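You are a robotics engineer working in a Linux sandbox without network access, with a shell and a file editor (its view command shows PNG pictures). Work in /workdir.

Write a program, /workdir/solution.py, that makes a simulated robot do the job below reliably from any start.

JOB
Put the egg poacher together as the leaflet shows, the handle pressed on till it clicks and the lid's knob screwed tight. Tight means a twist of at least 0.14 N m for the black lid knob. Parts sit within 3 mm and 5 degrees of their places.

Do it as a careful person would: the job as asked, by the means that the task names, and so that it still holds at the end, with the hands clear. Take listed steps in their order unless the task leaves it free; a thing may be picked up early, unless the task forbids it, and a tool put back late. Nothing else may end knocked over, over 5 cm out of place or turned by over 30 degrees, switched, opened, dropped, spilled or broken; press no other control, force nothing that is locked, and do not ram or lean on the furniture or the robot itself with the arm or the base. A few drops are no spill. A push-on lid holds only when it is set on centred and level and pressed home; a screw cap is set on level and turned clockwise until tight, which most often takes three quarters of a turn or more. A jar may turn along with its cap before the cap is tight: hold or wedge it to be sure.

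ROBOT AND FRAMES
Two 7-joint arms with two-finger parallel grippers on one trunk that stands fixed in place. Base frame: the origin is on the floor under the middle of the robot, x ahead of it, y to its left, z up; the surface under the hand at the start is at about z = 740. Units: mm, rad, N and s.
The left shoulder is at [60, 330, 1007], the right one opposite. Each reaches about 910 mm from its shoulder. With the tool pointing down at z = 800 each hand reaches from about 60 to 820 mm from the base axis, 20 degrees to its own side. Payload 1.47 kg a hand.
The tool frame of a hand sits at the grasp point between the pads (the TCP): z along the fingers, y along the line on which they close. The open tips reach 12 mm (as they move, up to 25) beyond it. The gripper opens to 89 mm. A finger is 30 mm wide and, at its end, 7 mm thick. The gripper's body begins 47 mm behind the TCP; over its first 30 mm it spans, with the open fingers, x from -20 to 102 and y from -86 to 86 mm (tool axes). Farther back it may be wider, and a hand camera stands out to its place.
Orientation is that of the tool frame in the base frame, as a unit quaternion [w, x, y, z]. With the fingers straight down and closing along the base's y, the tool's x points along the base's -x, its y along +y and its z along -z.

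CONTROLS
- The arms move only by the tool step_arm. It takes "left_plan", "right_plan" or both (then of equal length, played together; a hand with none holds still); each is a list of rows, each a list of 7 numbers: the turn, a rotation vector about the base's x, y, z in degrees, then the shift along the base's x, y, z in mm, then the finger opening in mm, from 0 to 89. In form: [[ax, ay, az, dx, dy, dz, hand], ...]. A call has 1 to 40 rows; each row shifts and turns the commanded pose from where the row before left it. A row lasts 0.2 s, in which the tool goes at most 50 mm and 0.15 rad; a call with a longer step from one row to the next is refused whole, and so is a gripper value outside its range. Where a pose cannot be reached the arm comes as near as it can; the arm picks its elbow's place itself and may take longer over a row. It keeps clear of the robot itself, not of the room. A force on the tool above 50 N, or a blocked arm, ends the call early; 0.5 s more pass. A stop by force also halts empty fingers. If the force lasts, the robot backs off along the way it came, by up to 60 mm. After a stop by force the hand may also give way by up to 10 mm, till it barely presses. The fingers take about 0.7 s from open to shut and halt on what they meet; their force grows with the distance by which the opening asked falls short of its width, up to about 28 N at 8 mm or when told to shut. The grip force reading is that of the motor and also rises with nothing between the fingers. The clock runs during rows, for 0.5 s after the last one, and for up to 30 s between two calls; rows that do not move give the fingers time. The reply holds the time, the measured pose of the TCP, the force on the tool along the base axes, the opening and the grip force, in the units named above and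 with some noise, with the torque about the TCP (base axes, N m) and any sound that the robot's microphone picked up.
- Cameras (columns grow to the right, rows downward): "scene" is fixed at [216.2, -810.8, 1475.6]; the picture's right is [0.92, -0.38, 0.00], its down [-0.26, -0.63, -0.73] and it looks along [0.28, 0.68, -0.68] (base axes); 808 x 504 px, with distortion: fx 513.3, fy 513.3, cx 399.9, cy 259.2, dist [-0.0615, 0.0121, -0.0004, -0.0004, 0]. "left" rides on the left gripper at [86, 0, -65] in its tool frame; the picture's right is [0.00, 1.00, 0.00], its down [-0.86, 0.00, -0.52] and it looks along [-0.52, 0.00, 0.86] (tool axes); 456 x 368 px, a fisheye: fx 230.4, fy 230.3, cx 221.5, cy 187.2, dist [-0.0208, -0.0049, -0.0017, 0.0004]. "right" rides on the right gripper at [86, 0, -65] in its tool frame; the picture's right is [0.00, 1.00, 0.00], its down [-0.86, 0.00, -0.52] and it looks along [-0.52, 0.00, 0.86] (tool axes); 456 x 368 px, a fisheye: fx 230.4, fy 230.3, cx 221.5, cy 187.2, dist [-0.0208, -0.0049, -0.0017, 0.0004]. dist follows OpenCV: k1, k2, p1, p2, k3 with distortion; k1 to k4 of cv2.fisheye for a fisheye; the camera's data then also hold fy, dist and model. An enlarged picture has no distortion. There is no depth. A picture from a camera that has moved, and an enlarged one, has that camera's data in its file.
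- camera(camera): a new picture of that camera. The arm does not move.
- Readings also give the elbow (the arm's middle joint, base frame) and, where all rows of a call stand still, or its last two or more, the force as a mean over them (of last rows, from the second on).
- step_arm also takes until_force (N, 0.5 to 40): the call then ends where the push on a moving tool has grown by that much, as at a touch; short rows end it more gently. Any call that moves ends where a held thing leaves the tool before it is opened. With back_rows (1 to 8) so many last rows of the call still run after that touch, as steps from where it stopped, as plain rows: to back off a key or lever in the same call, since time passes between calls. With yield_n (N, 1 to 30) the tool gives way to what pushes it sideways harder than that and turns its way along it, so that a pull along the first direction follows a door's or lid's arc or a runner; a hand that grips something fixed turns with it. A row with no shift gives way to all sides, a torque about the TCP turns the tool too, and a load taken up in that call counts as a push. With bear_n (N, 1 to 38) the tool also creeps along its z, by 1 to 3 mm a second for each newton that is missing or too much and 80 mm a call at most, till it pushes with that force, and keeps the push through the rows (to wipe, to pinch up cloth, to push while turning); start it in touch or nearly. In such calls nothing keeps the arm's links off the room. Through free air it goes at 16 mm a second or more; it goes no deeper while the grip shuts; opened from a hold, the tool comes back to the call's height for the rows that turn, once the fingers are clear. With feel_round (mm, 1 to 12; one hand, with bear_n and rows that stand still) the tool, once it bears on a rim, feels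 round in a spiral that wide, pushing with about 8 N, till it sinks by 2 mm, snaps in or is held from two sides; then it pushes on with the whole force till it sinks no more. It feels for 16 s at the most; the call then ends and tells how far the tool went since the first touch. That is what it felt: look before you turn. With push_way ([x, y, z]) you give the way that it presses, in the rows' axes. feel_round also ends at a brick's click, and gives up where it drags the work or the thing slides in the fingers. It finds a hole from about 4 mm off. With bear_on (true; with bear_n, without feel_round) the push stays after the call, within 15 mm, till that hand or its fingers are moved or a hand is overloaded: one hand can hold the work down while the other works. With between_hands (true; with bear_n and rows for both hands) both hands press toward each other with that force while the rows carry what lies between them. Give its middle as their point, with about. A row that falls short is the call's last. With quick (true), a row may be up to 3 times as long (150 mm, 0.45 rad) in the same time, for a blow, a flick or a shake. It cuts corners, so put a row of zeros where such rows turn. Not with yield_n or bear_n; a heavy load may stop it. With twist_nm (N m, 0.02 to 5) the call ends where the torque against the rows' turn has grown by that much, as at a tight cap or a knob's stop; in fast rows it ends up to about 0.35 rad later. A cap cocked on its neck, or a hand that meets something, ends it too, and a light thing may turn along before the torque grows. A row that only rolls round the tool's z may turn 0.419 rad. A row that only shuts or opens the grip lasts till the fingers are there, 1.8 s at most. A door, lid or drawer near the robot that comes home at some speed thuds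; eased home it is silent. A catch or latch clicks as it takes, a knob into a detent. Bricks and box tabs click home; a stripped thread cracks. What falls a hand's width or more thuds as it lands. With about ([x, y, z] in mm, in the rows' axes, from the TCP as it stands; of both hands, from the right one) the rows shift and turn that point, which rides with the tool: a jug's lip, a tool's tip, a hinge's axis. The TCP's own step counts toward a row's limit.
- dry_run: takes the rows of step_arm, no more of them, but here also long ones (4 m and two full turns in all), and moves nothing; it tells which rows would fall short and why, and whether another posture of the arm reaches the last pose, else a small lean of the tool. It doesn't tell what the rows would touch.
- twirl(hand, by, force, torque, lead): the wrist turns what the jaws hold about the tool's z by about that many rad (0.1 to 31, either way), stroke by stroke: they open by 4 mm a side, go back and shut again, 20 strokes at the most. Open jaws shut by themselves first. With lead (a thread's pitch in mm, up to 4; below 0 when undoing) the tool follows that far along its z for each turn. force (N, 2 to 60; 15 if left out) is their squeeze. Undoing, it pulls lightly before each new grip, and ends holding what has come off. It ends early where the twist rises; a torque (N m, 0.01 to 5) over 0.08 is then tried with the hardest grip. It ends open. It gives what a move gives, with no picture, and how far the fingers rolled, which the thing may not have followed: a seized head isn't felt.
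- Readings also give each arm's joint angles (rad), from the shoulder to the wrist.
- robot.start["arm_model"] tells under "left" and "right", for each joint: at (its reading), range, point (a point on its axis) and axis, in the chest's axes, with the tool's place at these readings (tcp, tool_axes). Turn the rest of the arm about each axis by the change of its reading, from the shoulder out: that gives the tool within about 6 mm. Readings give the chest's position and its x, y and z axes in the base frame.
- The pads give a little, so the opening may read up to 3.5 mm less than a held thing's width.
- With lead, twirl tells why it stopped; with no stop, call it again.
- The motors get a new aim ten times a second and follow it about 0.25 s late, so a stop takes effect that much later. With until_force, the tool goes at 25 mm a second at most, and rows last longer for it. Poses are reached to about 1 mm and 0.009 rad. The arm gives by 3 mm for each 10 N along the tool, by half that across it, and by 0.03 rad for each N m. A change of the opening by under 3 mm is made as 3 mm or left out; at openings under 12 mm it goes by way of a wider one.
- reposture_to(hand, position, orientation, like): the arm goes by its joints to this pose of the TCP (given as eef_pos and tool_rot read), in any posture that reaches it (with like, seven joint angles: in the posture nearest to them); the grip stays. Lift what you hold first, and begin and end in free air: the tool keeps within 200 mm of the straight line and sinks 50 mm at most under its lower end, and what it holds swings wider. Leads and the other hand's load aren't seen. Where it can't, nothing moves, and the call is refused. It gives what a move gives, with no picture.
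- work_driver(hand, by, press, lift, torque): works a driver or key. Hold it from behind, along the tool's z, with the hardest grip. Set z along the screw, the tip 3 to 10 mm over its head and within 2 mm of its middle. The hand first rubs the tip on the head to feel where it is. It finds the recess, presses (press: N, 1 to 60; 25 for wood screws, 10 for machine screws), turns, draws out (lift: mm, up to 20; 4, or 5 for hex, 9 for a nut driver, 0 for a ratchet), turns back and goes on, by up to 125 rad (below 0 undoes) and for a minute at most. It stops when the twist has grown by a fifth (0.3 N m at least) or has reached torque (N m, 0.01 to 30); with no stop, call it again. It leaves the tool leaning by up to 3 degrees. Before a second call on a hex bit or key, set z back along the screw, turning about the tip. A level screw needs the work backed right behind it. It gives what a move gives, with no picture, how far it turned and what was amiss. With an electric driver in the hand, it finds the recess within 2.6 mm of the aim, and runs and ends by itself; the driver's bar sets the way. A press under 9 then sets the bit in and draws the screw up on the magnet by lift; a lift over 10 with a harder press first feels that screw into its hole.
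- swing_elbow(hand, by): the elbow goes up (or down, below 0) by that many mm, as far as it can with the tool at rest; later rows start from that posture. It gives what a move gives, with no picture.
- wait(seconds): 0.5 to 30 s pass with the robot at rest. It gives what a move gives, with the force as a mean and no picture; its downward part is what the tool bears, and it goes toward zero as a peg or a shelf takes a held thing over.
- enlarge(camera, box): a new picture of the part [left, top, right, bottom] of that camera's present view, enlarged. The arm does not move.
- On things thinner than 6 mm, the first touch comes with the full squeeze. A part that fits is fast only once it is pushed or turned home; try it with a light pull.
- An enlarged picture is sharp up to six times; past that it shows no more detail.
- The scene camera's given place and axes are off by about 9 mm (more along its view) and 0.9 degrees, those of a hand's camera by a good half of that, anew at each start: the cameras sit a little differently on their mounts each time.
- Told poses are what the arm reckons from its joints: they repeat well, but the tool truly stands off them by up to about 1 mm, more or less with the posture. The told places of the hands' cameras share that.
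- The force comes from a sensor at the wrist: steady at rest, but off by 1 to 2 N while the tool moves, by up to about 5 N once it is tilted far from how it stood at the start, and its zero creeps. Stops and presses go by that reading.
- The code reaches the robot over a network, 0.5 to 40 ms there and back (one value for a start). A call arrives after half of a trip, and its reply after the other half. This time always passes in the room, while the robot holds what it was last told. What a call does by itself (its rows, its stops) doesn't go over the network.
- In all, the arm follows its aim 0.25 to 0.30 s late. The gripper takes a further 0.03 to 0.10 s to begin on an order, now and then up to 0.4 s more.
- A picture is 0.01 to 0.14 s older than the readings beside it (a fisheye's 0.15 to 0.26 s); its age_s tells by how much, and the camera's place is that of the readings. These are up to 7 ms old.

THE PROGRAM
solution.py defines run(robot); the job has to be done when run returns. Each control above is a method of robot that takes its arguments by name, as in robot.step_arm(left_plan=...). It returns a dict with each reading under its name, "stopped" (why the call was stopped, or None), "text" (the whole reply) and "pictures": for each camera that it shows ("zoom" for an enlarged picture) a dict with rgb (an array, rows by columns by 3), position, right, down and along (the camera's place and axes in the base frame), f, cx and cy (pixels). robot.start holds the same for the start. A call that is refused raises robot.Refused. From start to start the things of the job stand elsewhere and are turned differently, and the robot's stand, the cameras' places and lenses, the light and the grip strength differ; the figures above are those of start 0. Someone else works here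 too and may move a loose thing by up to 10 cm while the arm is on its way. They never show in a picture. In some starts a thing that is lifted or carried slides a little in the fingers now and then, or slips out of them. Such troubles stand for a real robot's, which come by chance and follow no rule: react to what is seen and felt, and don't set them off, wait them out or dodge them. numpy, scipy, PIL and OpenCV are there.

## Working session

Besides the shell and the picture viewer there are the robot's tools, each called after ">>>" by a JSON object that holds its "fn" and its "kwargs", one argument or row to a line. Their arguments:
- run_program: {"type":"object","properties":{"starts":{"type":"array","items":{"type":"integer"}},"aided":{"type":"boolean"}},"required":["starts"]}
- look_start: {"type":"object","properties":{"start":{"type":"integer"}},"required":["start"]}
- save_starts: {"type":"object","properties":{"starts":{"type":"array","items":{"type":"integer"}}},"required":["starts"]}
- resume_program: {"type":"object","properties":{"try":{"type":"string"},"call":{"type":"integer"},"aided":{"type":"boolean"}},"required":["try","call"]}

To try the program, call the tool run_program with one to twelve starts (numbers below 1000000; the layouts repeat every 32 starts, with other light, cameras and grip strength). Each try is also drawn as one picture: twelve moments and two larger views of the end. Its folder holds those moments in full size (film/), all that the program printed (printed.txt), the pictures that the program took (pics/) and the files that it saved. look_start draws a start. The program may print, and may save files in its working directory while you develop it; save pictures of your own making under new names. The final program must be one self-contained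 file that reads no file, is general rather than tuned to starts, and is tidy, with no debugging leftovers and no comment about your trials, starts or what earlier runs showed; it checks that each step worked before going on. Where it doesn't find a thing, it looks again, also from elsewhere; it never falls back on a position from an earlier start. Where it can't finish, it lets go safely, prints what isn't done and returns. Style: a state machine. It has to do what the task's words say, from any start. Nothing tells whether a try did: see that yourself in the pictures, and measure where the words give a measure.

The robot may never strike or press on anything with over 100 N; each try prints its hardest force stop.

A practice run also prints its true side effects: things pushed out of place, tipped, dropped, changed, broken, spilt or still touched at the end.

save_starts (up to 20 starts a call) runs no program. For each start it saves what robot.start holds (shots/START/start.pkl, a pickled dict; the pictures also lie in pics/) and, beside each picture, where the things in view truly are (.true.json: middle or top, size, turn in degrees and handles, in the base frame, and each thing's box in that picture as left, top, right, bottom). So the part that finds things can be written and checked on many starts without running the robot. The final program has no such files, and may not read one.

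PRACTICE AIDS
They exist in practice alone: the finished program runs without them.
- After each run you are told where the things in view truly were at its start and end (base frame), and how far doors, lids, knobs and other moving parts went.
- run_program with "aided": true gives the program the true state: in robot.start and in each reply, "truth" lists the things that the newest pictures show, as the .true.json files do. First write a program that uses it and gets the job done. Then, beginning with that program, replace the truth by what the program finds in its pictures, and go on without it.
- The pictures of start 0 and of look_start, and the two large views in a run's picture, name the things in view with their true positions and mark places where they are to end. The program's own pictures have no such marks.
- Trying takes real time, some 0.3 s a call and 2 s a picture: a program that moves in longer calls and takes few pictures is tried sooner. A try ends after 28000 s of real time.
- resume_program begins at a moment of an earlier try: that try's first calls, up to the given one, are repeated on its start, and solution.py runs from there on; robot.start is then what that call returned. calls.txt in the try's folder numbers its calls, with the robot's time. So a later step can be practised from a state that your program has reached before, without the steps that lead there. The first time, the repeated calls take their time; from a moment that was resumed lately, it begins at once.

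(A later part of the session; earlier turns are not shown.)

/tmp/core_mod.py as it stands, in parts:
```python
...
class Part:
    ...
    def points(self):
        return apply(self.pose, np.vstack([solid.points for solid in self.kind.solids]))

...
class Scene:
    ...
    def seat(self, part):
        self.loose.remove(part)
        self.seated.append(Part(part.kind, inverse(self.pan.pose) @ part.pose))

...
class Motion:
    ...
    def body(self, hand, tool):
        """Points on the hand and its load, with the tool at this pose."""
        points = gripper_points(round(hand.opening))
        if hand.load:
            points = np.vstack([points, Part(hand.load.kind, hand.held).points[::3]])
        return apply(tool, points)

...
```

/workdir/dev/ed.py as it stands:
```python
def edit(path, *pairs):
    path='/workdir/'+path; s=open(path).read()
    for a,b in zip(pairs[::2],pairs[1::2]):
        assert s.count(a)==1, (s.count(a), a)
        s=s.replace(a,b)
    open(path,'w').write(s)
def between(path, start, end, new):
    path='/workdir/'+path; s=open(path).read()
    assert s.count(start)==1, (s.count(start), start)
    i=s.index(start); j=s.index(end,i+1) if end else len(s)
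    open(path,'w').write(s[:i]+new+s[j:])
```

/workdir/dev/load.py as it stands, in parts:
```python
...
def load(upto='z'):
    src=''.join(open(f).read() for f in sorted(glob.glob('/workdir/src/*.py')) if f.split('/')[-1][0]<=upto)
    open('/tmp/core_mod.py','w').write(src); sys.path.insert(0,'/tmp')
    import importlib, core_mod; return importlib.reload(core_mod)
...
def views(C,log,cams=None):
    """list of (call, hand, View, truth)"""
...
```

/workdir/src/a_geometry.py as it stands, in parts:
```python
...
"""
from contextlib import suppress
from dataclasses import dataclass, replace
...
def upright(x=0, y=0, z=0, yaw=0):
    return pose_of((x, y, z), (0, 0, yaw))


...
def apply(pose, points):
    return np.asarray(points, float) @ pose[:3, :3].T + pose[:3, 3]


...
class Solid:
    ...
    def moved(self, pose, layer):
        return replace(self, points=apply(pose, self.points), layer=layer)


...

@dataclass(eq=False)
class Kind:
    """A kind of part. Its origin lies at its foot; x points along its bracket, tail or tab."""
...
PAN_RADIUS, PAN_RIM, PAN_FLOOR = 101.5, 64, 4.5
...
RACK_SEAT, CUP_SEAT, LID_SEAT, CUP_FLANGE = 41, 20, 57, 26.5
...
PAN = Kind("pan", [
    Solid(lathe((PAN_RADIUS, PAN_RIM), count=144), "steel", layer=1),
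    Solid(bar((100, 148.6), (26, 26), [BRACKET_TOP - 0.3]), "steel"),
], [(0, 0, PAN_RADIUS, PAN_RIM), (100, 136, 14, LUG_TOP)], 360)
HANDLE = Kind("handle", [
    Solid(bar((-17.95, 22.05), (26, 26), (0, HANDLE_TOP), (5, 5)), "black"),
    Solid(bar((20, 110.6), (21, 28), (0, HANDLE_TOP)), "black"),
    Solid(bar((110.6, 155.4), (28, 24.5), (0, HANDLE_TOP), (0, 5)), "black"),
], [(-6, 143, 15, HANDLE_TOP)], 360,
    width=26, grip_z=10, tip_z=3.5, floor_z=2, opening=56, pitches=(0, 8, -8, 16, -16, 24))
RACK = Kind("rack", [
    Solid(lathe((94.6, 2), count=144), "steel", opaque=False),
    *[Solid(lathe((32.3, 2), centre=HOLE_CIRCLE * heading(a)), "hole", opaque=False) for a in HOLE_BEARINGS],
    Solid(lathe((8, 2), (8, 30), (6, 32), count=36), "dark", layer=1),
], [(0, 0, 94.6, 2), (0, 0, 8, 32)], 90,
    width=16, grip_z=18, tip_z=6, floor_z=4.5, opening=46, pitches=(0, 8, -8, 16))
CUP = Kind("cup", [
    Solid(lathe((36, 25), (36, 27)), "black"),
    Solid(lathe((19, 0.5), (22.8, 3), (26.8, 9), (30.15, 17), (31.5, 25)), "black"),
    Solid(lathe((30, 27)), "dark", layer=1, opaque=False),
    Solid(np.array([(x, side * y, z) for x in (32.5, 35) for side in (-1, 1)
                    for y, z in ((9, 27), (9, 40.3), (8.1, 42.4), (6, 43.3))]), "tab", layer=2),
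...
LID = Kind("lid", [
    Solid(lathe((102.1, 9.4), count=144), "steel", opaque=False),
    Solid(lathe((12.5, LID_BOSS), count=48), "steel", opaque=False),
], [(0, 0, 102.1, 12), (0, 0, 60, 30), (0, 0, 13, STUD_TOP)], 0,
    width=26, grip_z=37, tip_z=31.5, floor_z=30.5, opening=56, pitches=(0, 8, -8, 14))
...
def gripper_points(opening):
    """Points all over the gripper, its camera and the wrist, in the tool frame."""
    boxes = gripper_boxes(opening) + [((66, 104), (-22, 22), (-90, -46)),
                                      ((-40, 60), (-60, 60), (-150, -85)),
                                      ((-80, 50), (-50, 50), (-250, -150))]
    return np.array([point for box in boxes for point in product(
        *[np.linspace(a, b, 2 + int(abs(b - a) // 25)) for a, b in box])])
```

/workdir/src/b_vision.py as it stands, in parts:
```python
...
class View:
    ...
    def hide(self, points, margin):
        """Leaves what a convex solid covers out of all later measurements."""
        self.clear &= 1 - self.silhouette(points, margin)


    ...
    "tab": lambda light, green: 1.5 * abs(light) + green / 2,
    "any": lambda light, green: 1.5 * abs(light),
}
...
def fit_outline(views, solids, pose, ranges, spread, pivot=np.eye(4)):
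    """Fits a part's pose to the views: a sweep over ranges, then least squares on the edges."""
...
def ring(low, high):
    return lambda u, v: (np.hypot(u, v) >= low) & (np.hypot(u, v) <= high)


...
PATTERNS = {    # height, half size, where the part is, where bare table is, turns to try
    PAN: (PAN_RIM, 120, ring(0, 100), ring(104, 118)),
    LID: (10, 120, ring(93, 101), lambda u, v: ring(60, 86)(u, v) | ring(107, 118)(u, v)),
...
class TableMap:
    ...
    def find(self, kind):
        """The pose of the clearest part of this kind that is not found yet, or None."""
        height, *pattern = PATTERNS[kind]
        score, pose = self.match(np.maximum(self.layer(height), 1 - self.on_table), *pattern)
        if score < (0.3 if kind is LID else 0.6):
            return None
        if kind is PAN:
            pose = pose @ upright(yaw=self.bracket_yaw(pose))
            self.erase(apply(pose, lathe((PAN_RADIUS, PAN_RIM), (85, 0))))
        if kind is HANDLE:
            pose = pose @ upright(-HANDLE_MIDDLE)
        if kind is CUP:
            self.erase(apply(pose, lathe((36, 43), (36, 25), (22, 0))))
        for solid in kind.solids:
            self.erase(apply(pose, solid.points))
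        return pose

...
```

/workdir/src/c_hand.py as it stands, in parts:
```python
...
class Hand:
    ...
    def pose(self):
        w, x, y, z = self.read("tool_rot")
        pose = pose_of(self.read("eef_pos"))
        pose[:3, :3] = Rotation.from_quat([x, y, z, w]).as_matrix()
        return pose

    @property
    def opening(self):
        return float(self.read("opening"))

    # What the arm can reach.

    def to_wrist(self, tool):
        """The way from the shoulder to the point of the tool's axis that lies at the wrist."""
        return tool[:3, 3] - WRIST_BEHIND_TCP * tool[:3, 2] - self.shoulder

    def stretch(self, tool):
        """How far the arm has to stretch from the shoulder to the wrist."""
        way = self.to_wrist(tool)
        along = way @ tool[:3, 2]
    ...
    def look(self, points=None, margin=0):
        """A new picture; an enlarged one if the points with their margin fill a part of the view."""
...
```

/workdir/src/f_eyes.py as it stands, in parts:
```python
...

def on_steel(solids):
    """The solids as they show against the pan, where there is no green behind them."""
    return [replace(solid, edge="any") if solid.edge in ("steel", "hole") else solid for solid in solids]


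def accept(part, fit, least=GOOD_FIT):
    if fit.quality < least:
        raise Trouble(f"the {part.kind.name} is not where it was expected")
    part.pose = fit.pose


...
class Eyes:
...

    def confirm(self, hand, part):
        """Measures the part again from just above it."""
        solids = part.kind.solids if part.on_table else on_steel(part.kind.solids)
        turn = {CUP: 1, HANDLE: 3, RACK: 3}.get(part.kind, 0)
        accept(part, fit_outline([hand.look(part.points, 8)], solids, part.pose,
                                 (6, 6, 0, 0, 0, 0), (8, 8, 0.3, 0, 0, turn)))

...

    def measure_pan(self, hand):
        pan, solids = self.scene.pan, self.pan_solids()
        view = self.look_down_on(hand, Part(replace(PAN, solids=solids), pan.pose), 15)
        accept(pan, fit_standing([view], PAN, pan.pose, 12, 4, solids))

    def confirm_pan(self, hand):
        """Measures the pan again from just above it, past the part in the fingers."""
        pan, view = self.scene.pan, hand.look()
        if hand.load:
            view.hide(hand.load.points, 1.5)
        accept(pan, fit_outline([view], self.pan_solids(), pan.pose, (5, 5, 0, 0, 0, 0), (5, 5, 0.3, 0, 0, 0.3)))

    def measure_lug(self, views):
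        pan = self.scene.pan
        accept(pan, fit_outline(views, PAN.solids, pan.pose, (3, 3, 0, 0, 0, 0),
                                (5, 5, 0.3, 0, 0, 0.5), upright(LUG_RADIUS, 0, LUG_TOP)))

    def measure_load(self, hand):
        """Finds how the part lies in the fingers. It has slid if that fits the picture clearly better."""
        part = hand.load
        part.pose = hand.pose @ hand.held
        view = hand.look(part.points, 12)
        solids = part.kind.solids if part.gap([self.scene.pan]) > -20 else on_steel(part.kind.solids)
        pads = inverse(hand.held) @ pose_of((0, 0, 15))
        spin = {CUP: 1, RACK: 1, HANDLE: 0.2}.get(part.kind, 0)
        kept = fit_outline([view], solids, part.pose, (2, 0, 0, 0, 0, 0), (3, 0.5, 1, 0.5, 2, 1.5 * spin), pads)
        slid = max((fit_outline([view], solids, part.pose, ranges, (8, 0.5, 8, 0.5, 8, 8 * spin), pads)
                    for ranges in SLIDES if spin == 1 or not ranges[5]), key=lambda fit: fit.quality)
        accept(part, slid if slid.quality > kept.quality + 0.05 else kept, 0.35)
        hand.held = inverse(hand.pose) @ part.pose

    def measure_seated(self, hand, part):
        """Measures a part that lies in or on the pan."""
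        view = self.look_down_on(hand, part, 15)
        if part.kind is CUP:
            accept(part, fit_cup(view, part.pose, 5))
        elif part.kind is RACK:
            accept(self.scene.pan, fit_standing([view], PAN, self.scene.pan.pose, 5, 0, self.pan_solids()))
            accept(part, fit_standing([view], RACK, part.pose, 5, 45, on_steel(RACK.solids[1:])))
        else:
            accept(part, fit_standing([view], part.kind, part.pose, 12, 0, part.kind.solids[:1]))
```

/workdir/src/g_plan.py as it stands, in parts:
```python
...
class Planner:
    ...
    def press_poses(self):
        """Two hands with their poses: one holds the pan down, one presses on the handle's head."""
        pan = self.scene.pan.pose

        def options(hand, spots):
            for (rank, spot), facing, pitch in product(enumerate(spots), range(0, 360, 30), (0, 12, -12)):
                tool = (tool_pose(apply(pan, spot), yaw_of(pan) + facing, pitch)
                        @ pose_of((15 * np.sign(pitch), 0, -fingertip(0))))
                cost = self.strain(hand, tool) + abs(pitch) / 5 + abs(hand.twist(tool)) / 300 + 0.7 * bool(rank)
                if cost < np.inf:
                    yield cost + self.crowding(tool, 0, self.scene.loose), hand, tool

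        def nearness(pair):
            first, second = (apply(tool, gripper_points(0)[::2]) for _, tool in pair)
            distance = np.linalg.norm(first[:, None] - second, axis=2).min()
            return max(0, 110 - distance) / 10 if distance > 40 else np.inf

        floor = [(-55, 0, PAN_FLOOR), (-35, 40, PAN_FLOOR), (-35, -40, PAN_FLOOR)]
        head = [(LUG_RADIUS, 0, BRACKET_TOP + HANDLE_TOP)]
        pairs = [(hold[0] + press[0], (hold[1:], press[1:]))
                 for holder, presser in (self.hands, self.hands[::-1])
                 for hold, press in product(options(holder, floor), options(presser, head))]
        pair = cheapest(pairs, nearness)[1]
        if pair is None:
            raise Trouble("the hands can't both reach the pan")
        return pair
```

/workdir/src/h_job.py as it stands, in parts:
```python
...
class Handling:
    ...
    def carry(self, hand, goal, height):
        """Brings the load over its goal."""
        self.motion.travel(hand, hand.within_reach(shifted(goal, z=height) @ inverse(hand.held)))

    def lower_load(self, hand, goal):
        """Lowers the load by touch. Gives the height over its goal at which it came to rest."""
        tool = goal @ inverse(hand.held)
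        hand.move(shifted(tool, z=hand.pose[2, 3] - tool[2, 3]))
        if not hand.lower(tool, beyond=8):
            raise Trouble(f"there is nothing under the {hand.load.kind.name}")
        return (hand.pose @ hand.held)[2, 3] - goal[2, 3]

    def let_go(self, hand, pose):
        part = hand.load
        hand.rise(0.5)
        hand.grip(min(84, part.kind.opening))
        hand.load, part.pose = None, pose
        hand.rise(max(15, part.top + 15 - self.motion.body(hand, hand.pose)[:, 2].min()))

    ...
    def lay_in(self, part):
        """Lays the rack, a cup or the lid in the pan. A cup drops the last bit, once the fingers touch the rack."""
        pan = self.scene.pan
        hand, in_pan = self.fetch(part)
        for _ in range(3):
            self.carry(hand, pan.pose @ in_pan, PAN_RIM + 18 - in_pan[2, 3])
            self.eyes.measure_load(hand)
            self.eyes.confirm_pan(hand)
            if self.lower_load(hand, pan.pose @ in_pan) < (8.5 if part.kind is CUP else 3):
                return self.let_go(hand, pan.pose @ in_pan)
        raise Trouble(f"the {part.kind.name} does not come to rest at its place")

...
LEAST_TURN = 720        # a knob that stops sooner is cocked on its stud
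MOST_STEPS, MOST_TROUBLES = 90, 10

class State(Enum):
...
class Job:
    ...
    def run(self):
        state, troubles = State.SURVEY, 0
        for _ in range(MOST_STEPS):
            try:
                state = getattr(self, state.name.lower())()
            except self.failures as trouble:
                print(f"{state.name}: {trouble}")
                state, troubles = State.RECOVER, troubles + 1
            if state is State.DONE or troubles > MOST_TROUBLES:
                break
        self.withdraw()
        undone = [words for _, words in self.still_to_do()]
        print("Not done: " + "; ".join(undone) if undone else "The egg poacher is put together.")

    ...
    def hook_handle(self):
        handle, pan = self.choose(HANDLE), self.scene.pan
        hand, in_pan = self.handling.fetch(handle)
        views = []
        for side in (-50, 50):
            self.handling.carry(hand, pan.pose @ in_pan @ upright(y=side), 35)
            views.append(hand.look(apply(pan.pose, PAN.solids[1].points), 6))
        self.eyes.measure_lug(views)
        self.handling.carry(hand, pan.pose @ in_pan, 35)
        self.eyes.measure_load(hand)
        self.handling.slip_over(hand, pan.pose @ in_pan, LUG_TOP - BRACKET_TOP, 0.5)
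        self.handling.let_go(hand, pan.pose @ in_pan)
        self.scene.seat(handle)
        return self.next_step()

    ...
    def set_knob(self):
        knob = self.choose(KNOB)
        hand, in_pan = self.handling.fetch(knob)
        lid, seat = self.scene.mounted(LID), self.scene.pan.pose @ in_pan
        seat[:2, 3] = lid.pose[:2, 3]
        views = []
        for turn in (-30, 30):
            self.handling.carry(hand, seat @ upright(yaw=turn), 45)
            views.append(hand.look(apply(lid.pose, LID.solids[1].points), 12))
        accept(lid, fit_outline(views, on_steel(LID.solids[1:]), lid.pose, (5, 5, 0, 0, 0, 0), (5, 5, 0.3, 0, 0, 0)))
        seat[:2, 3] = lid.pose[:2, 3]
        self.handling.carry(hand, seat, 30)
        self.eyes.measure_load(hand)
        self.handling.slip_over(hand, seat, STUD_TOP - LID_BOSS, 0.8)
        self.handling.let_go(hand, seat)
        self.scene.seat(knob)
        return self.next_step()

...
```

```bash
cd /workdir/dev; python3 fits.py 020_start14:62,63,64,59 020_start13:75,76,77 -c 5 -s 0.8
```

```text
(no output)
```

View /tmp/m.png

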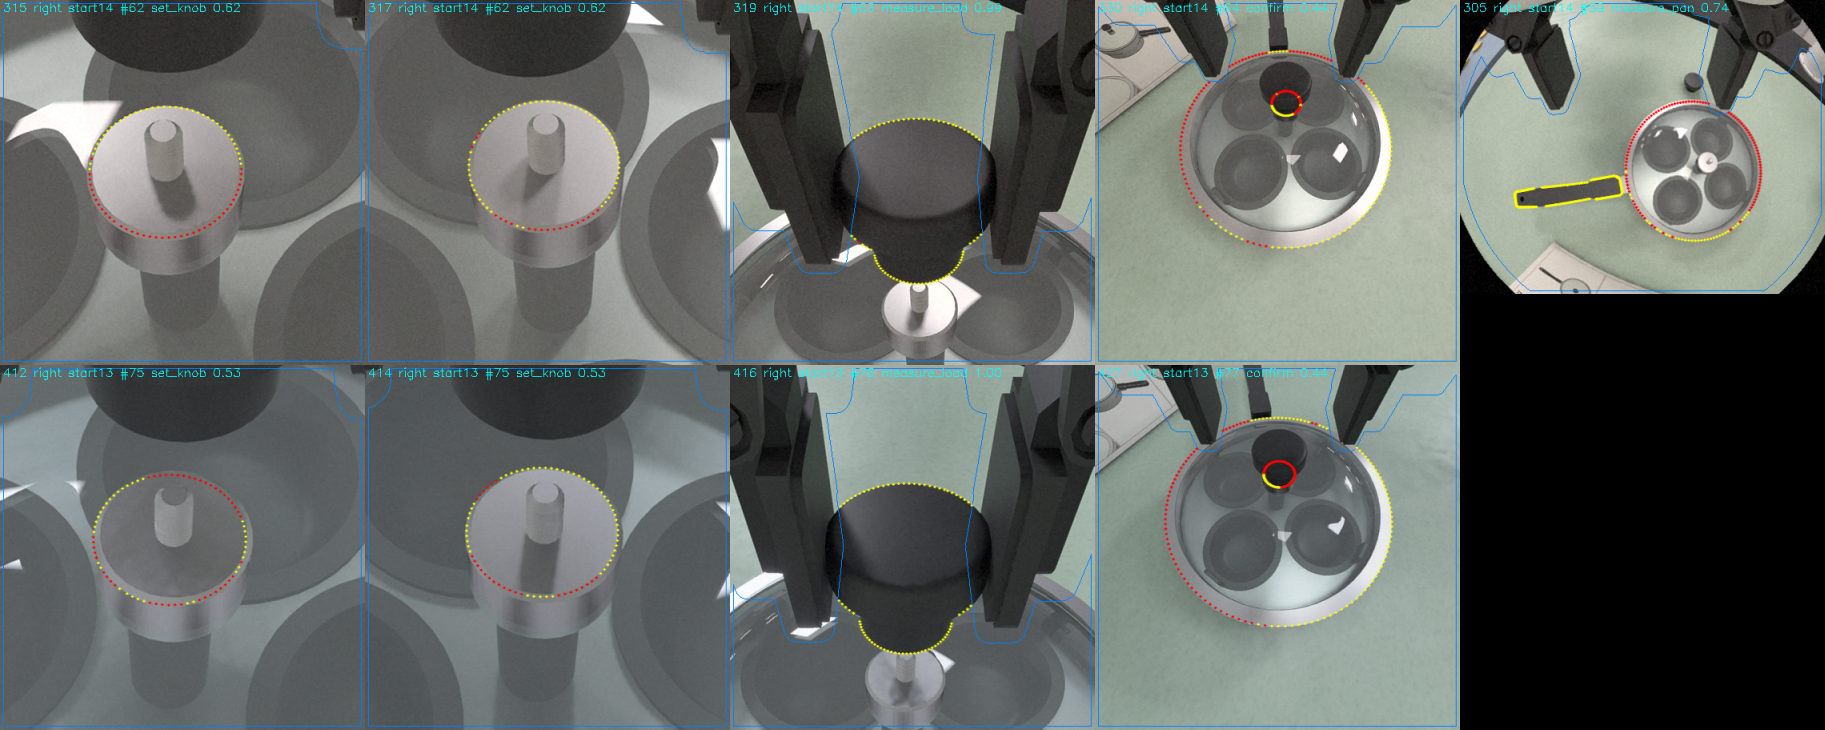

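```bash
cd /workdir/dev; cat > /tmp/e.py <<'EOF'
from ed import *
edit('src/b_vision.py',
'''    "any": lambda light, green: 1.5 * abs(light),''',
'''    "any": lambda light, green: np.maximum(1.5 * abs(light), abs(green)),''',
'''    PAN: (PAN_RIM, 120, ring(0, 100), ring(104, 118)),''',
'''    PAN: (PAN_RIM, 120, ring(85, 100), ring(104, 118)),''',
'''        if score < (0.3 if kind is LID else 0.6):''',
'''        if score < {LID: 0.3, PAN: 0.4}.get(kind, 0.6):''')
between('src/f_eyes.py','def on_steel(','def accept(','''def over_pan(kind):
    """A part's solids as they show over the pan, where only the lid's rim has green behind it."""
    if kind is LID:
        return LID.solids[:1]
    return [replace(solid, edge="any") if solid.edge in ("steel", "hole") else solid
            for solid in kind.solids]


''')
between('src/f_eyes.py','    def confirm(self','    def measure_pan(','''    def look_past_load(self, hand, points=None, margin=0):
        view = hand.look(points, margin)
        if hand.load:
            view.hide(Part(hand.load.kind, hand.pose @ hand.held).points, 1.5)
        return view

    def confirm(self, hand, part):
        """Measures the part again from just above it."""
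        solids = part.kind.solids if part.on_table else over_pan(part.kind)
        turn = {CUP: 1, HANDLE: 3, RACK: 3}.get(part.kind, 0)
        accept(part, fit_outline([self.look_past_load(hand, part.points, 8)], solids, part.pose,
                                 (6, 6, 0, 0, 0, 0), (8, 8, 0.3, 0, 0, turn)))

    def pan_solids(self):
        """What shows of the pan: its rim or the lid's, and its bracket or the handle on that."""
        rim, *handle = PAN.solids
        for part in self.scene.seated:
            if part.kind is HANDLE:
                handle = [solid.moved(part.pose, 0) for solid in HANDLE.solids]
            if part.kind is LID:
                rim = replace(LID.solids[0].moved(part.pose, 1), opaque=True)
        return [rim, *handle]

''')
between('src/f_eyes.py','    def confirm_pan(','    def measure_lug(','''    def confirm_pan(self, hand):
        """Measures the pan again from just above it, if enough of it shows past the load."""
        pan = self.scene.pan
        fit = fit_outline([self.look_past_load(hand)], self.pan_solids(), pan.pose,
                          (5, 5, 0, 0, 0, 0), (5, 5, 0.3, 0, 0, 0.3))
        if fit.visible > 60:
            accept(pan, fit)

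''')
edit('src/f_eyes.py',
'''else on_steel(part.kind.solids)
        pads''','''else over_pan(part.kind)
        pads''',
'(8, 0.5, 8, 0.5, 8, 8 * spin)','(8, 0.5, 8, 3, 8, 8 * spin)',
'on_steel(RACK.solids[1:])','over_pan(RACK)[1:]',
'12, 0, part.kind.solids[:1]))','12, 0, over_pan(part.kind)))')
between('src/g_plan.py','        def nearness(pair):','        floor = [','''        def nearness(pair):
            grippers = gap_between(*(apply(tool, gripper_points(0)[::2]) for _, tool in pair))
            arms = gap_between(*(np.linspace(hand.shoulder, hand.shoulder + hand.to_wrist(tool), 30)[:, :2]
                                 for hand, tool in pair))
            if grippers < 40 or arms < 90:
                return np.inf
            return max(0, 110 - grippers) / 10 + max(0, 160 - arms) / 10

''')
edit('src/g_plan.py','''@dataclass(eq=False)
class Grip:''','''def gap_between(points, others):
    return np.linalg.norm(points[:, None] - others, axis=2).min()


@dataclass(eq=False)
class Grip:''')
edit('src/h_job.py',
'''            if self.lower_load(hand, pan.pose @ in_pan) < (8.5 if part.kind is CUP else 3):
''','''            height = self.lower_load(hand, pan.pose @ in_pan)
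            on_rack = hand.lowest() < pan.pose[2, 3] + RACK_SEAT + 5
            if height < 3 or part.kind is CUP and on_rack:
''',
'''        views = []
        for turn in (-30, 30):
            self.handling.carry(hand, seat @ upright(yaw=turn), 45)
            views.append(hand.look(apply(lid.pose, LID.solids[1].points), 12))
        accept(lid, fit_outline(views, on_steel(LID.solids[1:]), lid.pose, (5, 5, 0, 0, 0, 0), (5, 5, 0.3, 0, 0, 0)))
        seat[:2, 3] = lid.pose[:2, 3]
        self.handling.carry(hand, seat, 30)
        self.eyes.measure_load(hand)
''','''        self.handling.carry(hand, seat, 30)
        self.eyes.measure_load(hand)
        self.eyes.confirm(hand, lid)
        seat[:2, 3] = lid.pose[:2, 3]
''',
'''        state, troubles = State.SURVEY, 0
''','''        state, troubles = State.SURVEY, Counter()
''',
'''                state, troubles = State.RECOVER, troubles + 1
            if state is State.DONE or troubles > MOST_TROUBLES:
''','''                troubles[state, str(trouble)] += 1
                state = State.RECOVER
            if state is State.DONE or max(troubles.values(), default=0) > MOST_REPEATS:
''',
'MOST_STEPS, MOST_TROUBLES = 90, 10','MOST_STEPS, MOST_REPEATS = 90, 2',
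'part.top + 15 - self.motion.body(hand, hand.pose)[:, 2].min()','part.top + 15 - hand.lowest()')
edit('src/a_geometry.py','from contextlib','from collections import Counter\nfrom contextlib')
edit('src/c_hand.py','''    # What the arm can reach.
''','''    def lowest(self):
        """The height of the gripper's lowest point."""
        return apply(self.pose, gripper_points(round(self.opening)))[:, 2].min()

    # What the arm can reach.
''')
EOF
PYTHONPATH=. python3 /tmp/e.py && grep -n on_steel ../src/*.py; ./build.sh
```

```text
1903 solution.py
```

>>> {"fn": "run_program", "kwargs": {
  "starts": [32,33,34,35,36,37,38,39,40,41,42,43],
  "aided": true
}}

```text
start 32: the program ran to its end; ended at 605 s after 361 calls; force stops 0; side effects: none; picture: runs/021_start32/film.png
truly, at the start (base frame, mm): steel poaching pan middle [614.0, -53.0, 772.0], turned -51.0 degrees; cup rack middle [564.0, -221.0, 756.0], turned -50.0 degrees; black poaching cup middle [714.0, 110.0, 761.0], turned -56.0 degrees; black poaching cup middle [718.0, 261.0, 761.0], turned 68.0 degrees; black poaching cup middle [643.0, 393.0, 761.0], turned 9.0 degrees; black poaching cup middle [462.0, 410.0, 761.0], turned -142.0 degrees; glass poacher lid middle [510.0, 212.0, 766.0], turned -93.0 degrees; black lid knob middle [640.0, -413.0, 754.0], turned 78.0 degrees; clip-on pan handle middle [517.0, -510.0, 749.0], turned 148.0 degrees
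truly, at the end (base frame, mm): steel poaching pan middle [615.0, -52.0, 772.0], turned -50.0 degrees; cup rack middle [601.0, -35.0, 797.0], turned -50.0 degrees; black poaching cup middle [597.0, -89.0, 781.0], turned -94.0 degrees; black poaching cup middle [654.0, -40.0, 781.0], turned -4.0 degrees; black poaching cup middle [606.0, 17.0, 781.0], turned 86.0 degrees; black poaching cup middle [547.0, -30.0, 781.0], turned 176.0 degrees; glass poacher lid middle [601.0, -34.0, 823.0], turned -118.0 degrees; black lid knob middle [601.0, -34.0, 853.0], turned 118.0 degrees; clip-on pan handle middle [728.0, -186.0, 799.0], turned -50.0 degrees
[361] The egg poacher is put together.
[361] end; cpu 22

start 33: the program ran to its end; ended at 683 s after 401 calls; force stops 0; side effects: none; picture: runs/021_start33/film.png
truly, at the start (base frame, mm): steel poaching pan middle [596.0, -47.0, 772.0], turned -48.0 degrees; cup rack middle [533.0, -331.0, 756.0], turned 7.0 degrees; black poaching cup middle [714.0, 49.0, 761.0], turned -51.0 degrees; black poaching cup middle [738.0, 339.0, 761.0], turned 71.0 degrees; black poaching cup middle [641.0, 493.0, 761.0], turned -64.0 degrees; black poaching cup middle [474.0, 473.0, 761.0], turned 11.0 degrees; glass poacher lid middle [519.0, 232.0, 766.0], turned -104.0 degrees; black lid knob middle [720.0, -258.0, 754.0], turned -152.0 degrees; clip-on pan handle middle [645.0, -497.0, 749.0], turned -170.0 degrees
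truly, at the end (base frame, mm): steel poaching pan middle [597.0, -47.0, 772.0], turned -47.0 degrees; cup rack middle [581.0, -30.0, 797.0], turned 43.0 degrees; black poaching cup middle [584.0, 23.0, 781.0], turned 87.0 degrees; black poaching cup middle [636.0, -32.0, 781.0], turned -2.0 degrees; black poaching cup middle [529.0, -28.0, 781.0], turned 178.0 degrees; black poaching cup middle [579.0, -83.0, 781.0], turned -90.0 degrees; glass poacher lid middle [581.0, -29.0, 823.0], turned -126.0 degrees; black lid knob middle [581.0, -29.0, 853.0], turned -143.0 degrees; clip-on pan handle middle [716.0, -176.0, 799.0], turned -48.0 degrees
[116] SEAT_RACK: the fingers did not get hold of the rack
[401] The egg poacher is put together.
[401] end; cpu 24

start 34: the program ran to its end; ended at 575 s after 340 calls; force stops 0; side effects: none; picture: runs/021_start34/film.png
truly, at the start (base frame, mm): steel poaching pan middle [596.0, -97.0, 772.0], turned -48.0 degrees; cup rack middle [511.0, -346.0, 756.0], turned -81.0 degrees; black poaching cup middle [739.0, 131.0, 761.0], turned -132.0 degrees; black poaching cup middle [712.0, 277.0, 761.0], turned 46.0 degrees; black poaching cup middle [573.0, 448.0, 761.0], turned -60.0 degrees; black poaching cup middle [473.0, 329.0, 761.0], turned 79.0 degrees; glass poacher lid middle [565.0, 155.0, 766.0], turned -90.0 degrees; black lid knob middle [726.0, -357.0, 754.0], turned 40.0 degrees; clip-on pan handle middle [753.0, -486.0, 749.0], turned 53.0 degrees
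truly, at the end (base frame, mm): steel poaching pan middle [596.0, -97.0, 772.0], turned -48.0 degrees; cup rack middle [580.0, -80.0, 797.0], turned -47.0 degrees; black poaching cup middle [577.0, -134.0, 781.0], turned -92.0 degrees; black poaching cup middle [636.0, -83.0, 781.0], turned -3.0 degrees; black poaching cup middle [528.0, -77.0, 781.0], turned 178.0 degrees; black poaching cup middle [583.0, -27.0, 781.0], turned 86.0 degrees; glass poacher lid middle [581.0, -79.0, 823.0], turned -102.0 degrees; black lid knob middle [581.0, -79.0, 853.0], turned 87.0 degrees; clip-on pan handle middle [714.0, -226.0, 799.0], turned -48.0 degrees
[340] The egg poacher is put together.
[340] end; cpu 21

start 35: the program ran to its end; ended at 688 s after 413 calls; force stops 0; side effects: none; picture: runs/021_start35/film.png
truly, at the start (base frame, mm): steel poaching pan middle [580.0, -62.0, 772.0], turned -50.0 degrees; cup rack middle [448.0, -264.0, 756.0], turned -100.0 degrees; black poaching cup middle [653.0, 136.0, 761.0], turned -16.0 degrees; black poaching cup middle [635.0, 299.0, 761.0], turned -118.0 degrees; black poaching cup middle [698.0, 419.0, 761.0], turned -49.0 degrees; black poaching cup middle [512.0, 476.0, 761.0], turned -112.0 degrees; glass poacher lid middle [446.0, 274.0, 766.0], turned -4.0 degrees; black lid knob middle [745.0, -267.0, 754.0], turned 35.0 degrees; clip-on pan handle middle [524.0, -469.0, 749.0], turned -159.0 degrees
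truly, at the end (base frame, mm): steel poaching pan middle [580.0, -62.0, 772.0], turned -49.0 degrees; cup rack middle [565.0, -45.0, 797.0], turned -49.0 degrees; black poaching cup middle [619.0, -48.0, 781.0], turned -4.0 degrees; black poaching cup middle [569.0, 9.0, 781.0], turned 85.0 degrees; black poaching cup middle [560.0, -98.0, 781.0], turned -94.0 degrees; black poaching cup middle [513.0, -40.0, 781.0], turned 176.0 degrees; glass poacher lid middle [565.0, -46.0, 823.0], turned -26.0 degrees; black lid knob middle [565.0, -46.0, 853.0], turned 72.0 degrees; clip-on pan handle middle [695.0, -195.0, 799.0], turned -49.0 degrees
[93] HOOK_HANDLE: the fingers did not get hold of the handle
[413] The egg poacher is put together.
[413] end; cpu 26

start 36: the program ran to its end; ended at 680 s after 398 calls; force stops 0; side effects: none; picture: runs/021_start36/film.png
truly, at the start (base frame, mm): steel poaching pan middle [596.0, -47.0, 772.0], turned -48.0 degrees; cup rack middle [669.0, -316.0, 756.0], turned -96.0 degrees; black poaching cup middle [737.0, -10.0, 761.0], turned -9.0 degrees; black poaching cup middle [680.0, 217.0, 761.0], turned 12.0 degrees; black poaching cup middle [637.0, 495.0, 761.0], turned 55.0 degrees; black poaching cup middle [518.0, 408.0, 761.0], turned -3.0 degrees; glass poacher lid middle [483.0, 233.0, 766.0], turned -98.0 degrees; black lid knob middle [792.0, -149.0, 754.0], turned 65.0 degrees; clip-on pan handle middle [433.0, -504.0, 749.0], turned 154.0 degrees
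truly, at the end (base frame, mm): steel poaching pan middle [599.0, -47.0, 772.0], turned -47.0 degrees; cup rack middle [583.0, -30.0, 797.0], turned -47.0 degrees; black poaching cup middle [529.0, -27.0, 781.0], turned 176.0 degrees; black poaching cup middle [637.0, -32.0, 781.0], turned -2.0 degrees; black poaching cup middle [583.0, 25.0, 781.0], turned 87.0 degrees; black poaching cup middle [582.0, -83.0, 781.0], turned -92.0 degrees; glass poacher lid middle [583.0, -29.0, 823.0], turned -120.0 degrees; black lid knob middle [583.0, -29.0, 853.0], turned -15.0 degrees; clip-on pan handle middle [718.0, -175.0, 799.0], turned -47.0 degrees
[398] The egg poacher is put together.
[398] end; cpu 23

start 37: the program ran to its end; ended at 577 s after 341 calls; force stops 0; side effects: none; picture: runs/021_start37/film.png
truly, at the start (base frame, mm): steel poaching pan middle [605.0, -49.0, 772.0], turned -50.0 degrees; cup rack middle [578.0, -283.0, 756.0], turned -90.0 degrees; black poaching cup middle [733.0, 182.0, 761.0], turned 159.0 degrees; black poaching cup middle [735.0, 308.0, 761.0], turned 96.0 degrees; black poaching cup middle [762.0, 453.0, 761.0], turned 56.0 degrees; black poaching cup middle [324.0, 277.0, 761.0], turned -22.0 degrees; glass poacher lid middle [559.0, 225.0, 766.0], turned -86.0 degrees; black lid knob middle [733.0, -322.0, 754.0], turned -176.0 degrees; clip-on pan handle middle [491.0, -538.0, 749.0], turned -53.0 degrees
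truly, at the end (base frame, mm): steel poaching pan middle [604.0, -48.0, 772.0], turned -49.0 degrees; cup rack middle [590.0, -31.0, 797.0], turned -49.0 degrees; black poaching cup middle [535.0, -26.0, 781.0], turned 177.0 degrees; black poaching cup middle [593.0, 23.0, 781.0], turned 86.0 degrees; black poaching cup middle [643.0, -35.0, 781.0], turned -5.0 degrees; black poaching cup middle [585.0, -85.0, 781.0], turned -94.0 degrees; glass poacher lid middle [589.0, -29.0, 823.0], turned -107.0 degrees; black lid knob middle [589.0, -29.0, 853.0], turned -139.0 degrees; clip-on pan handle middle [719.0, -181.0, 799.0], turned -49.0 degrees
[341] The egg poacher is put together.
[341] end; cpu 20

start 38: the program ran to its end; ended at 608 s after 363 calls; force stops 0; side effects: none; picture: runs/021_start38/film.png
truly, at the start (base frame, mm): steel poaching pan middle [596.0, -47.0, 772.0], turned -48.0 degrees; cup rack middle [437.0, -198.0, 756.0], turned -56.0 degrees; black poaching cup middle [700.0, 179.0, 761.0], turned -85.0 degrees; black poaching cup middle [672.0, 295.0, 761.0], turned 112.0 degrees; black poaching cup middle [801.0, 394.0, 761.0], turned -15.0 degrees; black poaching cup middle [623.0, 407.0, 761.0], turned 36.0 degrees; glass poacher lid middle [494.0, 221.0, 766.0], turned -97.0 degrees; black lid knob middle [700.0, -253.0, 754.0], turned 48.0 degrees; clip-on pan handle middle [450.0, -418.0, 749.0], turned 179.0 degrees
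truly, at the end (base frame, mm): steel poaching pan middle [597.0, -45.0, 772.0], turned -48.0 degrees; cup rack middle [582.0, -28.0, 797.0], turned -49.0 degrees; black poaching cup middle [529.0, -25.0, 781.0], turned 177.0 degrees; black poaching cup middle [585.0, 26.0, 781.0], turned 87.0 degrees; black poaching cup middle [579.0, -81.0, 781.0], turned -93.0 degrees; black poaching cup middle [636.0, -31.0, 781.0], turned -3.0 degrees; glass poacher lid middle [583.0, -28.0, 823.0], turned -118.0 degrees; black lid knob middle [583.0, -28.0, 853.0], turned 57.0 degrees; clip-on pan handle middle [714.0, -176.0, 799.0], turned -49.0 degrees
[162] SEAT_CUP: the cup is not where it was expected
[363] The egg poacher is put together.
[363] end; cpu 23

start 39: the program ran to its end; ended at 639 s after 377 calls; force stops 0; side effects: none; picture: runs/021_start39/film.png
truly, at the start (base frame, mm): steel poaching pan middle [596.0, -97.0, 772.0], turned -48.0 degrees; cup rack middle [475.0, -300.0, 756.0], turned -55.0 degrees; black poaching cup middle [711.0, 5.0, 761.0], turned -13.0 degrees; black poaching cup middle [797.0, 220.0, 761.0], turned 27.0 degrees; black poaching cup middle [695.0, 395.0, 761.0], turned -81.0 degrees; black poaching cup middle [487.0, 411.0, 761.0], turned -58.0 degrees; glass poacher lid middle [539.0, 181.0, 766.0], turned -103.0 degrees; black lid knob middle [769.0, -382.0, 754.0], turned 40.0 degrees; clip-on pan handle middle [678.0, -477.0, 749.0], turned -72.0 degrees
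truly, at the end (base frame, mm): steel poaching pan middle [598.0, -97.0, 772.0], turned -49.0 degrees; cup rack middle [583.0, -81.0, 797.0], turned -49.0 degrees; black poaching cup middle [579.0, -133.0, 781.0], turned -94.0 degrees; black poaching cup middle [636.0, -83.0, 781.0], turned -4.0 degrees; black poaching cup middle [585.0, -25.0, 781.0], turned 86.0 degrees; black poaching cup middle [528.0, -76.0, 781.0], turned 177.0 degrees; glass poacher lid middle [582.0, -80.0, 823.0], turned -122.0 degrees; black lid knob middle [582.0, -80.0, 853.0], turned 80.0 degrees; clip-on pan handle middle [714.0, -228.0, 799.0], turned -49.0 degrees
[377] The egg poacher is put together.
[377] end; cpu 23

start 40: the program ran to its end; ended at 627 s after 368 calls; force stops 0; side effects: none; picture: runs/021_start40/film.png
truly, at the start (base frame, mm): steel poaching pan middle [594.0, -59.0, 772.0], turned -48.0 degrees; cup rack middle [574.0, -243.0, 756.0], turned -42.0 degrees; black poaching cup middle [728.0, 132.0, 761.0], turned -31.0 degrees; black poaching cup middle [703.0, 297.0, 761.0], turned -16.0 degrees; black poaching cup middle [818.0, 366.0, 761.0], turned -176.0 degrees; black poaching cup middle [466.0, 389.0, 761.0], turned 142.0 degrees; glass poacher lid middle [536.0, 215.0, 766.0], turned -88.0 degrees; black lid knob middle [852.0, -270.0, 754.0], turned -53.0 degrees; clip-on pan handle middle [574.0, -430.0, 749.0], turned -13.0 degrees
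truly, at the end (base frame, mm): steel poaching pan middle [594.0, -59.0, 772.0], turned -47.0 degrees; cup rack middle [578.0, -42.0, 797.0], turned -47.0 degrees; black poaching cup middle [632.0, -43.0, 781.0], turned -2.0 degrees; black poaching cup middle [577.0, -96.0, 781.0], turned -92.0 degrees; black poaching cup middle [525.0, -39.0, 781.0], turned 178.0 degrees; black poaching cup middle [581.0, 12.0, 781.0], turned 88.0 degrees; glass poacher lid middle [578.0, -40.0, 823.0], turned -109.0 degrees; black lid knob middle [578.0, -40.0, 853.0], turned -104.0 degrees; clip-on pan handle middle [713.0, -187.0, 799.0], turned -47.0 degrees
[368] The egg poacher is put together.
[368] end; cpu 22

start 41: the program ran to its end; ended at 833 s after 497 calls; force stops 0; side effects: none; picture: runs/021_start41/film.png
truly, at the start (base frame, mm): steel poaching pan middle [661.0, -107.0, 772.0], turned -51.0 degrees; cup rack middle [562.0, -305.0, 756.0], turned -87.0 degrees; black poaching cup middle [765.0, 84.0, 761.0], turned -55.0 degrees; black poaching cup middle [854.0, 218.0, 761.0], turned 95.0 degrees; black poaching cup middle [737.0, 413.0, 761.0], turned -49.0 degrees; black poaching cup middle [539.0, 389.0, 761.0], turned 41.0 degrees; glass poacher lid middle [598.0, 181.0, 766.0], turned -81.0 degrees; black lid knob middle [739.0, -441.0, 754.0], turned 81.0 degrees; clip-on pan handle middle [561.0, -514.0, 749.0], turned -13.0 degrees
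truly, at the end (base frame, mm): steel poaching pan middle [663.0, -106.0, 772.0], turned -51.0 degrees; cup rack middle [650.0, -88.0, 797.0], turned -51.0 degrees; black poaching cup middle [643.0, -141.0, 781.0], turned -96.0 degrees; black poaching cup middle [704.0, -92.0, 781.0], turned -8.0 degrees; black poaching cup middle [655.0, -34.0, 781.0], turned 84.0 degrees; black poaching cup middle [596.0, -82.0, 781.0], turned 174.0 degrees; glass poacher lid middle [649.0, -88.0, 823.0], turned -97.0 degrees; black lid knob middle [649.0, -88.0, 853.0], turned 120.0 degrees; clip-on pan handle middle [773.0, -242.0, 799.0], turned -51.0 degrees
[157] SEAT_CUP: the cup does not come to rest at its place
[317] SEAT_CUP: the cup is not where it was expected
[497] The egg poacher is put together.
[497] end; cpu 28

start 42: the program ran to its end; ended at 657 s after 382 calls; force stops 0; side effects: none; picture: runs/021_start42/film.png
truly, at the start (base frame, mm): steel poaching pan middle [553.0, -157.0, 772.0], turned -157.0 degrees; cup rack middle [527.0, -426.0, 756.0], turned -2.0 degrees; black poaching cup middle [782.0, -128.0, 761.0], turned -98.0 degrees; black poaching cup middle [781.0, 173.0, 761.0], turned 157.0 degrees; black poaching cup middle [747.0, 363.0, 761.0], turned 31.0 degrees; black poaching cup middle [450.0, 366.0, 761.0], turned -5.0 degrees; glass poacher lid middle [559.0, 139.0, 766.0], turned -63.0 degrees; black lid knob middle [689.0, -384.0, 754.0], turned 48.0 degrees; clip-on pan handle middle [544.0, -620.0, 749.0], turned -10.0 degrees
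truly, at the end (base frame, mm): steel poaching pan middle [555.0, -157.0, 772.0], turned -157.0 degrees; cup rack middle [576.0, -147.0, 797.0], turned 23.0 degrees; black poaching cup middle [555.0, -198.0, 781.0], turned -110.0 degrees; black poaching cup middle [626.0, -169.0, 781.0], turned -22.0 degrees; black poaching cup middle [527.0, -128.0, 781.0], turned 158.0 degrees; black poaching cup middle [596.0, -98.0, 781.0], turned 67.0 degrees; glass poacher lid middle [578.0, -148.0, 823.0], turned -102.0 degrees; black lid knob middle [578.0, -148.0, 853.0], turned 69.0 degrees; clip-on pan handle middle [393.0, -225.0, 799.0], turned -157.0 degrees
[382] The egg poacher is put together.
[382] end; cpu 27

start 43: the program ran to its end; ended at 747 s after 457 calls; force stops 0; side effects: none; picture: runs/021_start43/film.png
truly, at the start (base frame, mm): steel poaching pan middle [642.0, 40.0, 772.0], turned -46.0 degrees; cup rack middle [501.0, -171.0, 756.0], turned -89.0 degrees; black poaching cup middle [765.0, 217.0, 761.0], turned -15.0 degrees; black poaching cup middle [756.0, 396.0, 761.0], turned -84.0 degrees; black poaching cup middle [723.0, 542.0, 761.0], turned 150.0 degrees; black poaching cup middle [497.0, 561.0, 761.0], turned -145.0 degrees; glass poacher lid middle [585.0, 322.0, 766.0], turned -98.0 degrees; black lid knob middle [690.0, -230.0, 754.0], turned -11.0 degrees; clip-on pan handle middle [774.0, -421.0, 749.0], turned -47.0 degrees
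truly, at the end (base frame, mm): steel poaching pan middle [644.0, 41.0, 772.0], turned -45.0 degrees; cup rack middle [628.0, 58.0, 797.0], turned -45.0 degrees; black poaching cup middle [682.0, 56.0, 781.0], turned -2.0 degrees; black poaching cup middle [626.0, 3.0, 781.0], turned -90.0 degrees; black poaching cup middle [628.0, 111.0, 781.0], turned 89.0 degrees; black poaching cup middle [575.0, 58.0, 781.0], turned 180.0 degrees; glass poacher lid middle [627.0, 58.0, 823.0], turned 177.0 degrees; black lid knob middle [627.0, 58.0, 853.0], turned 1.0 degrees; clip-on pan handle middle [767.0, -83.0, 799.0], turned -45.0 degrees
[123] SEAT_RACK: stopped in row 6 (left hand): the held thing left the tool; the commanded pose is now the measured one
[317] SEAT_LID: the lid does not come to rest at its place
[457] The egg poacher is put together.
[457] end; cpu 26
```

```bash
cd /workdir/runs; grep -n -B16 -A3 "does not come" 021_start41/notes.txt | cut -c1-190;  grep -n -B6 -A3 "not where" 021_start41/notes.txt | cut -c1-190; echo; grep -n -B16 -A3 "does not come" 021_start43/notes.txt | cut -c1-190; grep -n -B8 -A6 "left the tool" 021_start43/notes.txt | cut -c1-190 | head -30
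```

```text
36-[126] rack off by [0.9 0.4]
37-[126] == SEAT_CUP
38-[129]   fit#15 inspect cup q 0.99 n 299 moved [-0.1 -0.  -0.6] [ 0.   0.  -1.1] err [-0.3  1.3 -0.2] yaw 0.2
39-[129] cup direct 2.6 left f180 p0 a0 s0 -> [594. -84.] yaw 175
40-[132]   fit#16 measure_pan pan q 0.98 n 336 moved [-0.4  1.6  0. ] [0.  0.  0.3] err [ 1.9  1.5 -1.7] yaw 0.1
41-[136]   fit#17 confirm cup q 0.91 n 302 moved [ 0.6  0.2 -0. ] [ 0.  0. -0.] err [ 0.   1.8 -0.2] yaw 0.1
42-[141]   fit#18 measure_load cup q 0.87 n 252 moved [ 0.4  0.9 -0.2] [-0.  -0.1  0.2] err [-0.3  1.9 -0.4] yaw 0.4
43-[144]   fit#19 measure_load cup q 0.76 n 256 moved [ 1.1 -0.6  0. ] [-0.4  0.4  4. ] err [-0.7  0.2 -1.9] yaw -1.0 tilt 1/1
44-[145]   fit#20 confirm_pan pan q 0.58 n 84 moved [-1.6 -1.1  0.1] [ 0.  0. -0.] err [-0.   2.1 -1.6] yaw 0.1
45-[147] put at 5.9
46-[149]   fit#21 measure_load cup q 0.74 n 256 moved [-0.2 -0.   0.2] [ 0.1 -0.1  0.4] err [-1.   1.  -1.1] yaw -0.4
47-[150]   fit#22 confirm_pan pan q 0.56 n 80 moved [-0.4  0.1  0. ] [ 0.  0. -0.] err [-0.2  2.4 -1.6] yaw 0.0
48-[152] put at 6.4
49-[154]   fit#23 measure_load cup q 0.76 n 259 moved [-0.1 -0.3 -0.1] [ 0.1  0.2 -0. ] err [-0.3  1.3 -1.2] yaw -0.1
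50-[155]   fit#24 confirm_pan pan q 0.84 n 74 moved [ 0.5 -0.1  0.2] [0. 0. 0.] err [-0.   2.  -1.4] yaw 0.1
51-[157] put at 6.1
52:[157] !! SEAT_CUP: the cup does not come to rest at its place
53-[157] == RECOVER
54-[160]   fit#25 measure_load cup q 0.84 n 249 moved [0.  0.7 0.2] [0.5 0.  5.1] err [-0.   1.2 -1.2] yaw 0.3 tilt 1/1
55-[162] put at -1.3
107-[301]   fit#54 measure_load cup q 0.94 n 215 moved [ 0.5 -0.1  0. ] [-0.  -0.1 -0.3] err [-0.1  0.5 -1.8] yaw 0.6
108-[303] put at -1.3
109-[308]   fit#55 inspect cup q 1.00 n 298 moved [-0.1 -0.  -0.6] [0.  0.  0.9] err [ 0.6  0.9 -0.5] yaw 0.1
110-[308] cup direct 2.2 right f0 p0 a0 s0 -> [703. -94.] yaw -5
111-[313]   fit#56 measure_pan pan q 0.99 n 375 moved [-0.7  0.3 -0.5] [ 0.   0.  -0.1] err [ 1.6  0.8 -1.7] yaw -0.5
112-[317]   fit#57 confirm cup q 0.02 n 298 moved [-0.1  4.5 -0. ] [0. 0. 0.] err [-10.2 -63.5  -0.5] yaw 0.1
113:[317] !! SEAT_CUP: the cup is not where it was expected
114-[317] == RECOVER
115-[317] == SURVEY
116-[343] map [[242, -750], [242, 570], [1095, 570], [1095, -750]] leaflet (array([ 865., -100.]), -6) [('pan', 648, -88), ('lid', 600, 182), ('cup', 440, 62), ('knob', 740, -440)]

105-[290] cup off by [0.9 1.3]
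106-[290] == SEAT_LID
107-[292]   fit#53 inspect lid q 0.99 n 218 moved [-0.3 -1.4  0.1] [0. 0. 0.] err [-0.3  1.6  0.8]
108-[292] lid direct 0.0 left f40 p0 a0 s0 -> [627.  59.] yaw -15
109-[294]   fit#54 measure_pan pan q 0.98 n 381 moved [0.9 0.3 0. ] [0.  0.  0.2] err [-0.1  1.1 -1.5] yaw -0.2
110-[297]   fit#55 confirm lid q 0.96 n 192 moved [-0.2 -0.1  0.1] [0. 0. 0.] err [-0.5  1.5  0.9]
111-[302]   fit#56 measure_load lid q 0.87 n 144 moved [-0.6  0.4 -0.6] [ 0.3  0.2 -0. ] err [-1.2  0.6 -0.2]
112-[304]   fit#57 measure_load lid q 0.94 n 103 moved [-0.3 -0.   0.1] [ 0.1 -0.1  0. ] err [-1.   1.  -0.1] tilt 1/0
113-[305]   fit#58 confirm_pan pan q 0.97 n 114 moved [ 2.8 -0.7 -0. ] [ 0.   0.  -0.1] err [ 1.3 -1.4 -1.5] yaw -0.2
114-[307] put at 6.8
115-[309]   fit#59 measure_load lid q 0.94 n 104 moved [ 0.1  0.3 -0.2] [ 0.4 -0.5  0. ] err [-0.7  0.7 -0.6]
116-[310]   fit#60 confirm_pan pan q 0.94 n 113 moved [ 1.4 -0.1 -0. ] [ 0.  0. -0.] err [ 2.2 -2.5 -1.5] yaw -0.3
117-[312] put at 7.7
118-[314]   fit#61 measure_load lid q 0.94 n 104 moved [ 0.2  0.3 -0.1] [ 0.1 -0.3  0. ] err [-0.7  0.8  0.1]
119-[315]   fit#62 confirm_pan pan q 0.95 n 110 moved [ 1.  0. -0.] [0. 0. 0.] err [ 3.  -3.2 -1.5] yaw -0.3
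120-[317] put at 7.6
121:[317] !! SEAT_LID: the lid does not come to rest at its place
122-[317] == RECOVER
123-[320]   fit#63 measure_load lid q 0.83 n 145 moved [-0.4 -1.2 -4.9] [-0.7 -0.3  0. ] err [-0.5  2.7 -0.5] tilt 1/1
124-[322] put at -0.7
23-[103]    heard snap
24-[103] bear 34 False F [-12.5  -6.   32.4] T [-0.3   0.55  0.07] z 94.3 tw 21
25-[107] == SEAT_RACK
26-[110]   fit#7 inspect rack q 0.98 n 688 moved [-2.5 -2.6 -0.2] [0. 0. 1.] err [-1.  -1.6 -0.2] yaw -0.0
27-[110] rack direct 0.1 left f320 p0 a0 s0 -> [626.  57.] yaw 44
28-[114]   fit#8 measure_pan pan q 0.98 n 306 moved [ 0.2  2.6 -0.3] [0.  0.  0.9] err [ 0.5  1.5 -1.5] yaw -0.1
29-[117]   fit#9 confirm rack q 0.89 n 616 moved [0.4 3.3 0.1] [ 0.   0.  -0.5] err [-0.7  1.8 -0.1] yaw -0.6
30-[122]   fit#10 measure_load rack q 0.92 n 393 moved [ 0.   0.6 -0.1] [-0.4 -0.8  0.4] err [-0.9  2.2 -0.2] yaw -0.2
31:[123]    stop stopped in row 6 (left hand): the held thing left the tool; the commanded pose is now the measured one
32:[123] !! SEAT_RACK: stopped in row 6 (left hand): the held thing left the tool; the commanded pose is now the measured one
33-[123] == RECOVER
34-[126] == SURVEY
35-[149] map [[240, -578], [240, 720], [1088, 720], [1088, -578]] leaflet (array([868.,  42.]), 2) [('pan', 628, 60), ('lid', 585, 325), ('rack', 535, -118), ('cup', 755, 395), ('cup', 500, 
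36-[149] == SEAT_RACK
37-[151]   fit#11 inspect rack q 0.90 n 688 moved [-0.3  0.4 -0.2] [0.  0.  2.4] err [-0.3 -0.2 -0.2] yaw 0.4
38-[151] rack direct 0.0 left f300 p0 a0 s0 -> [628.  60.] yaw 45
```

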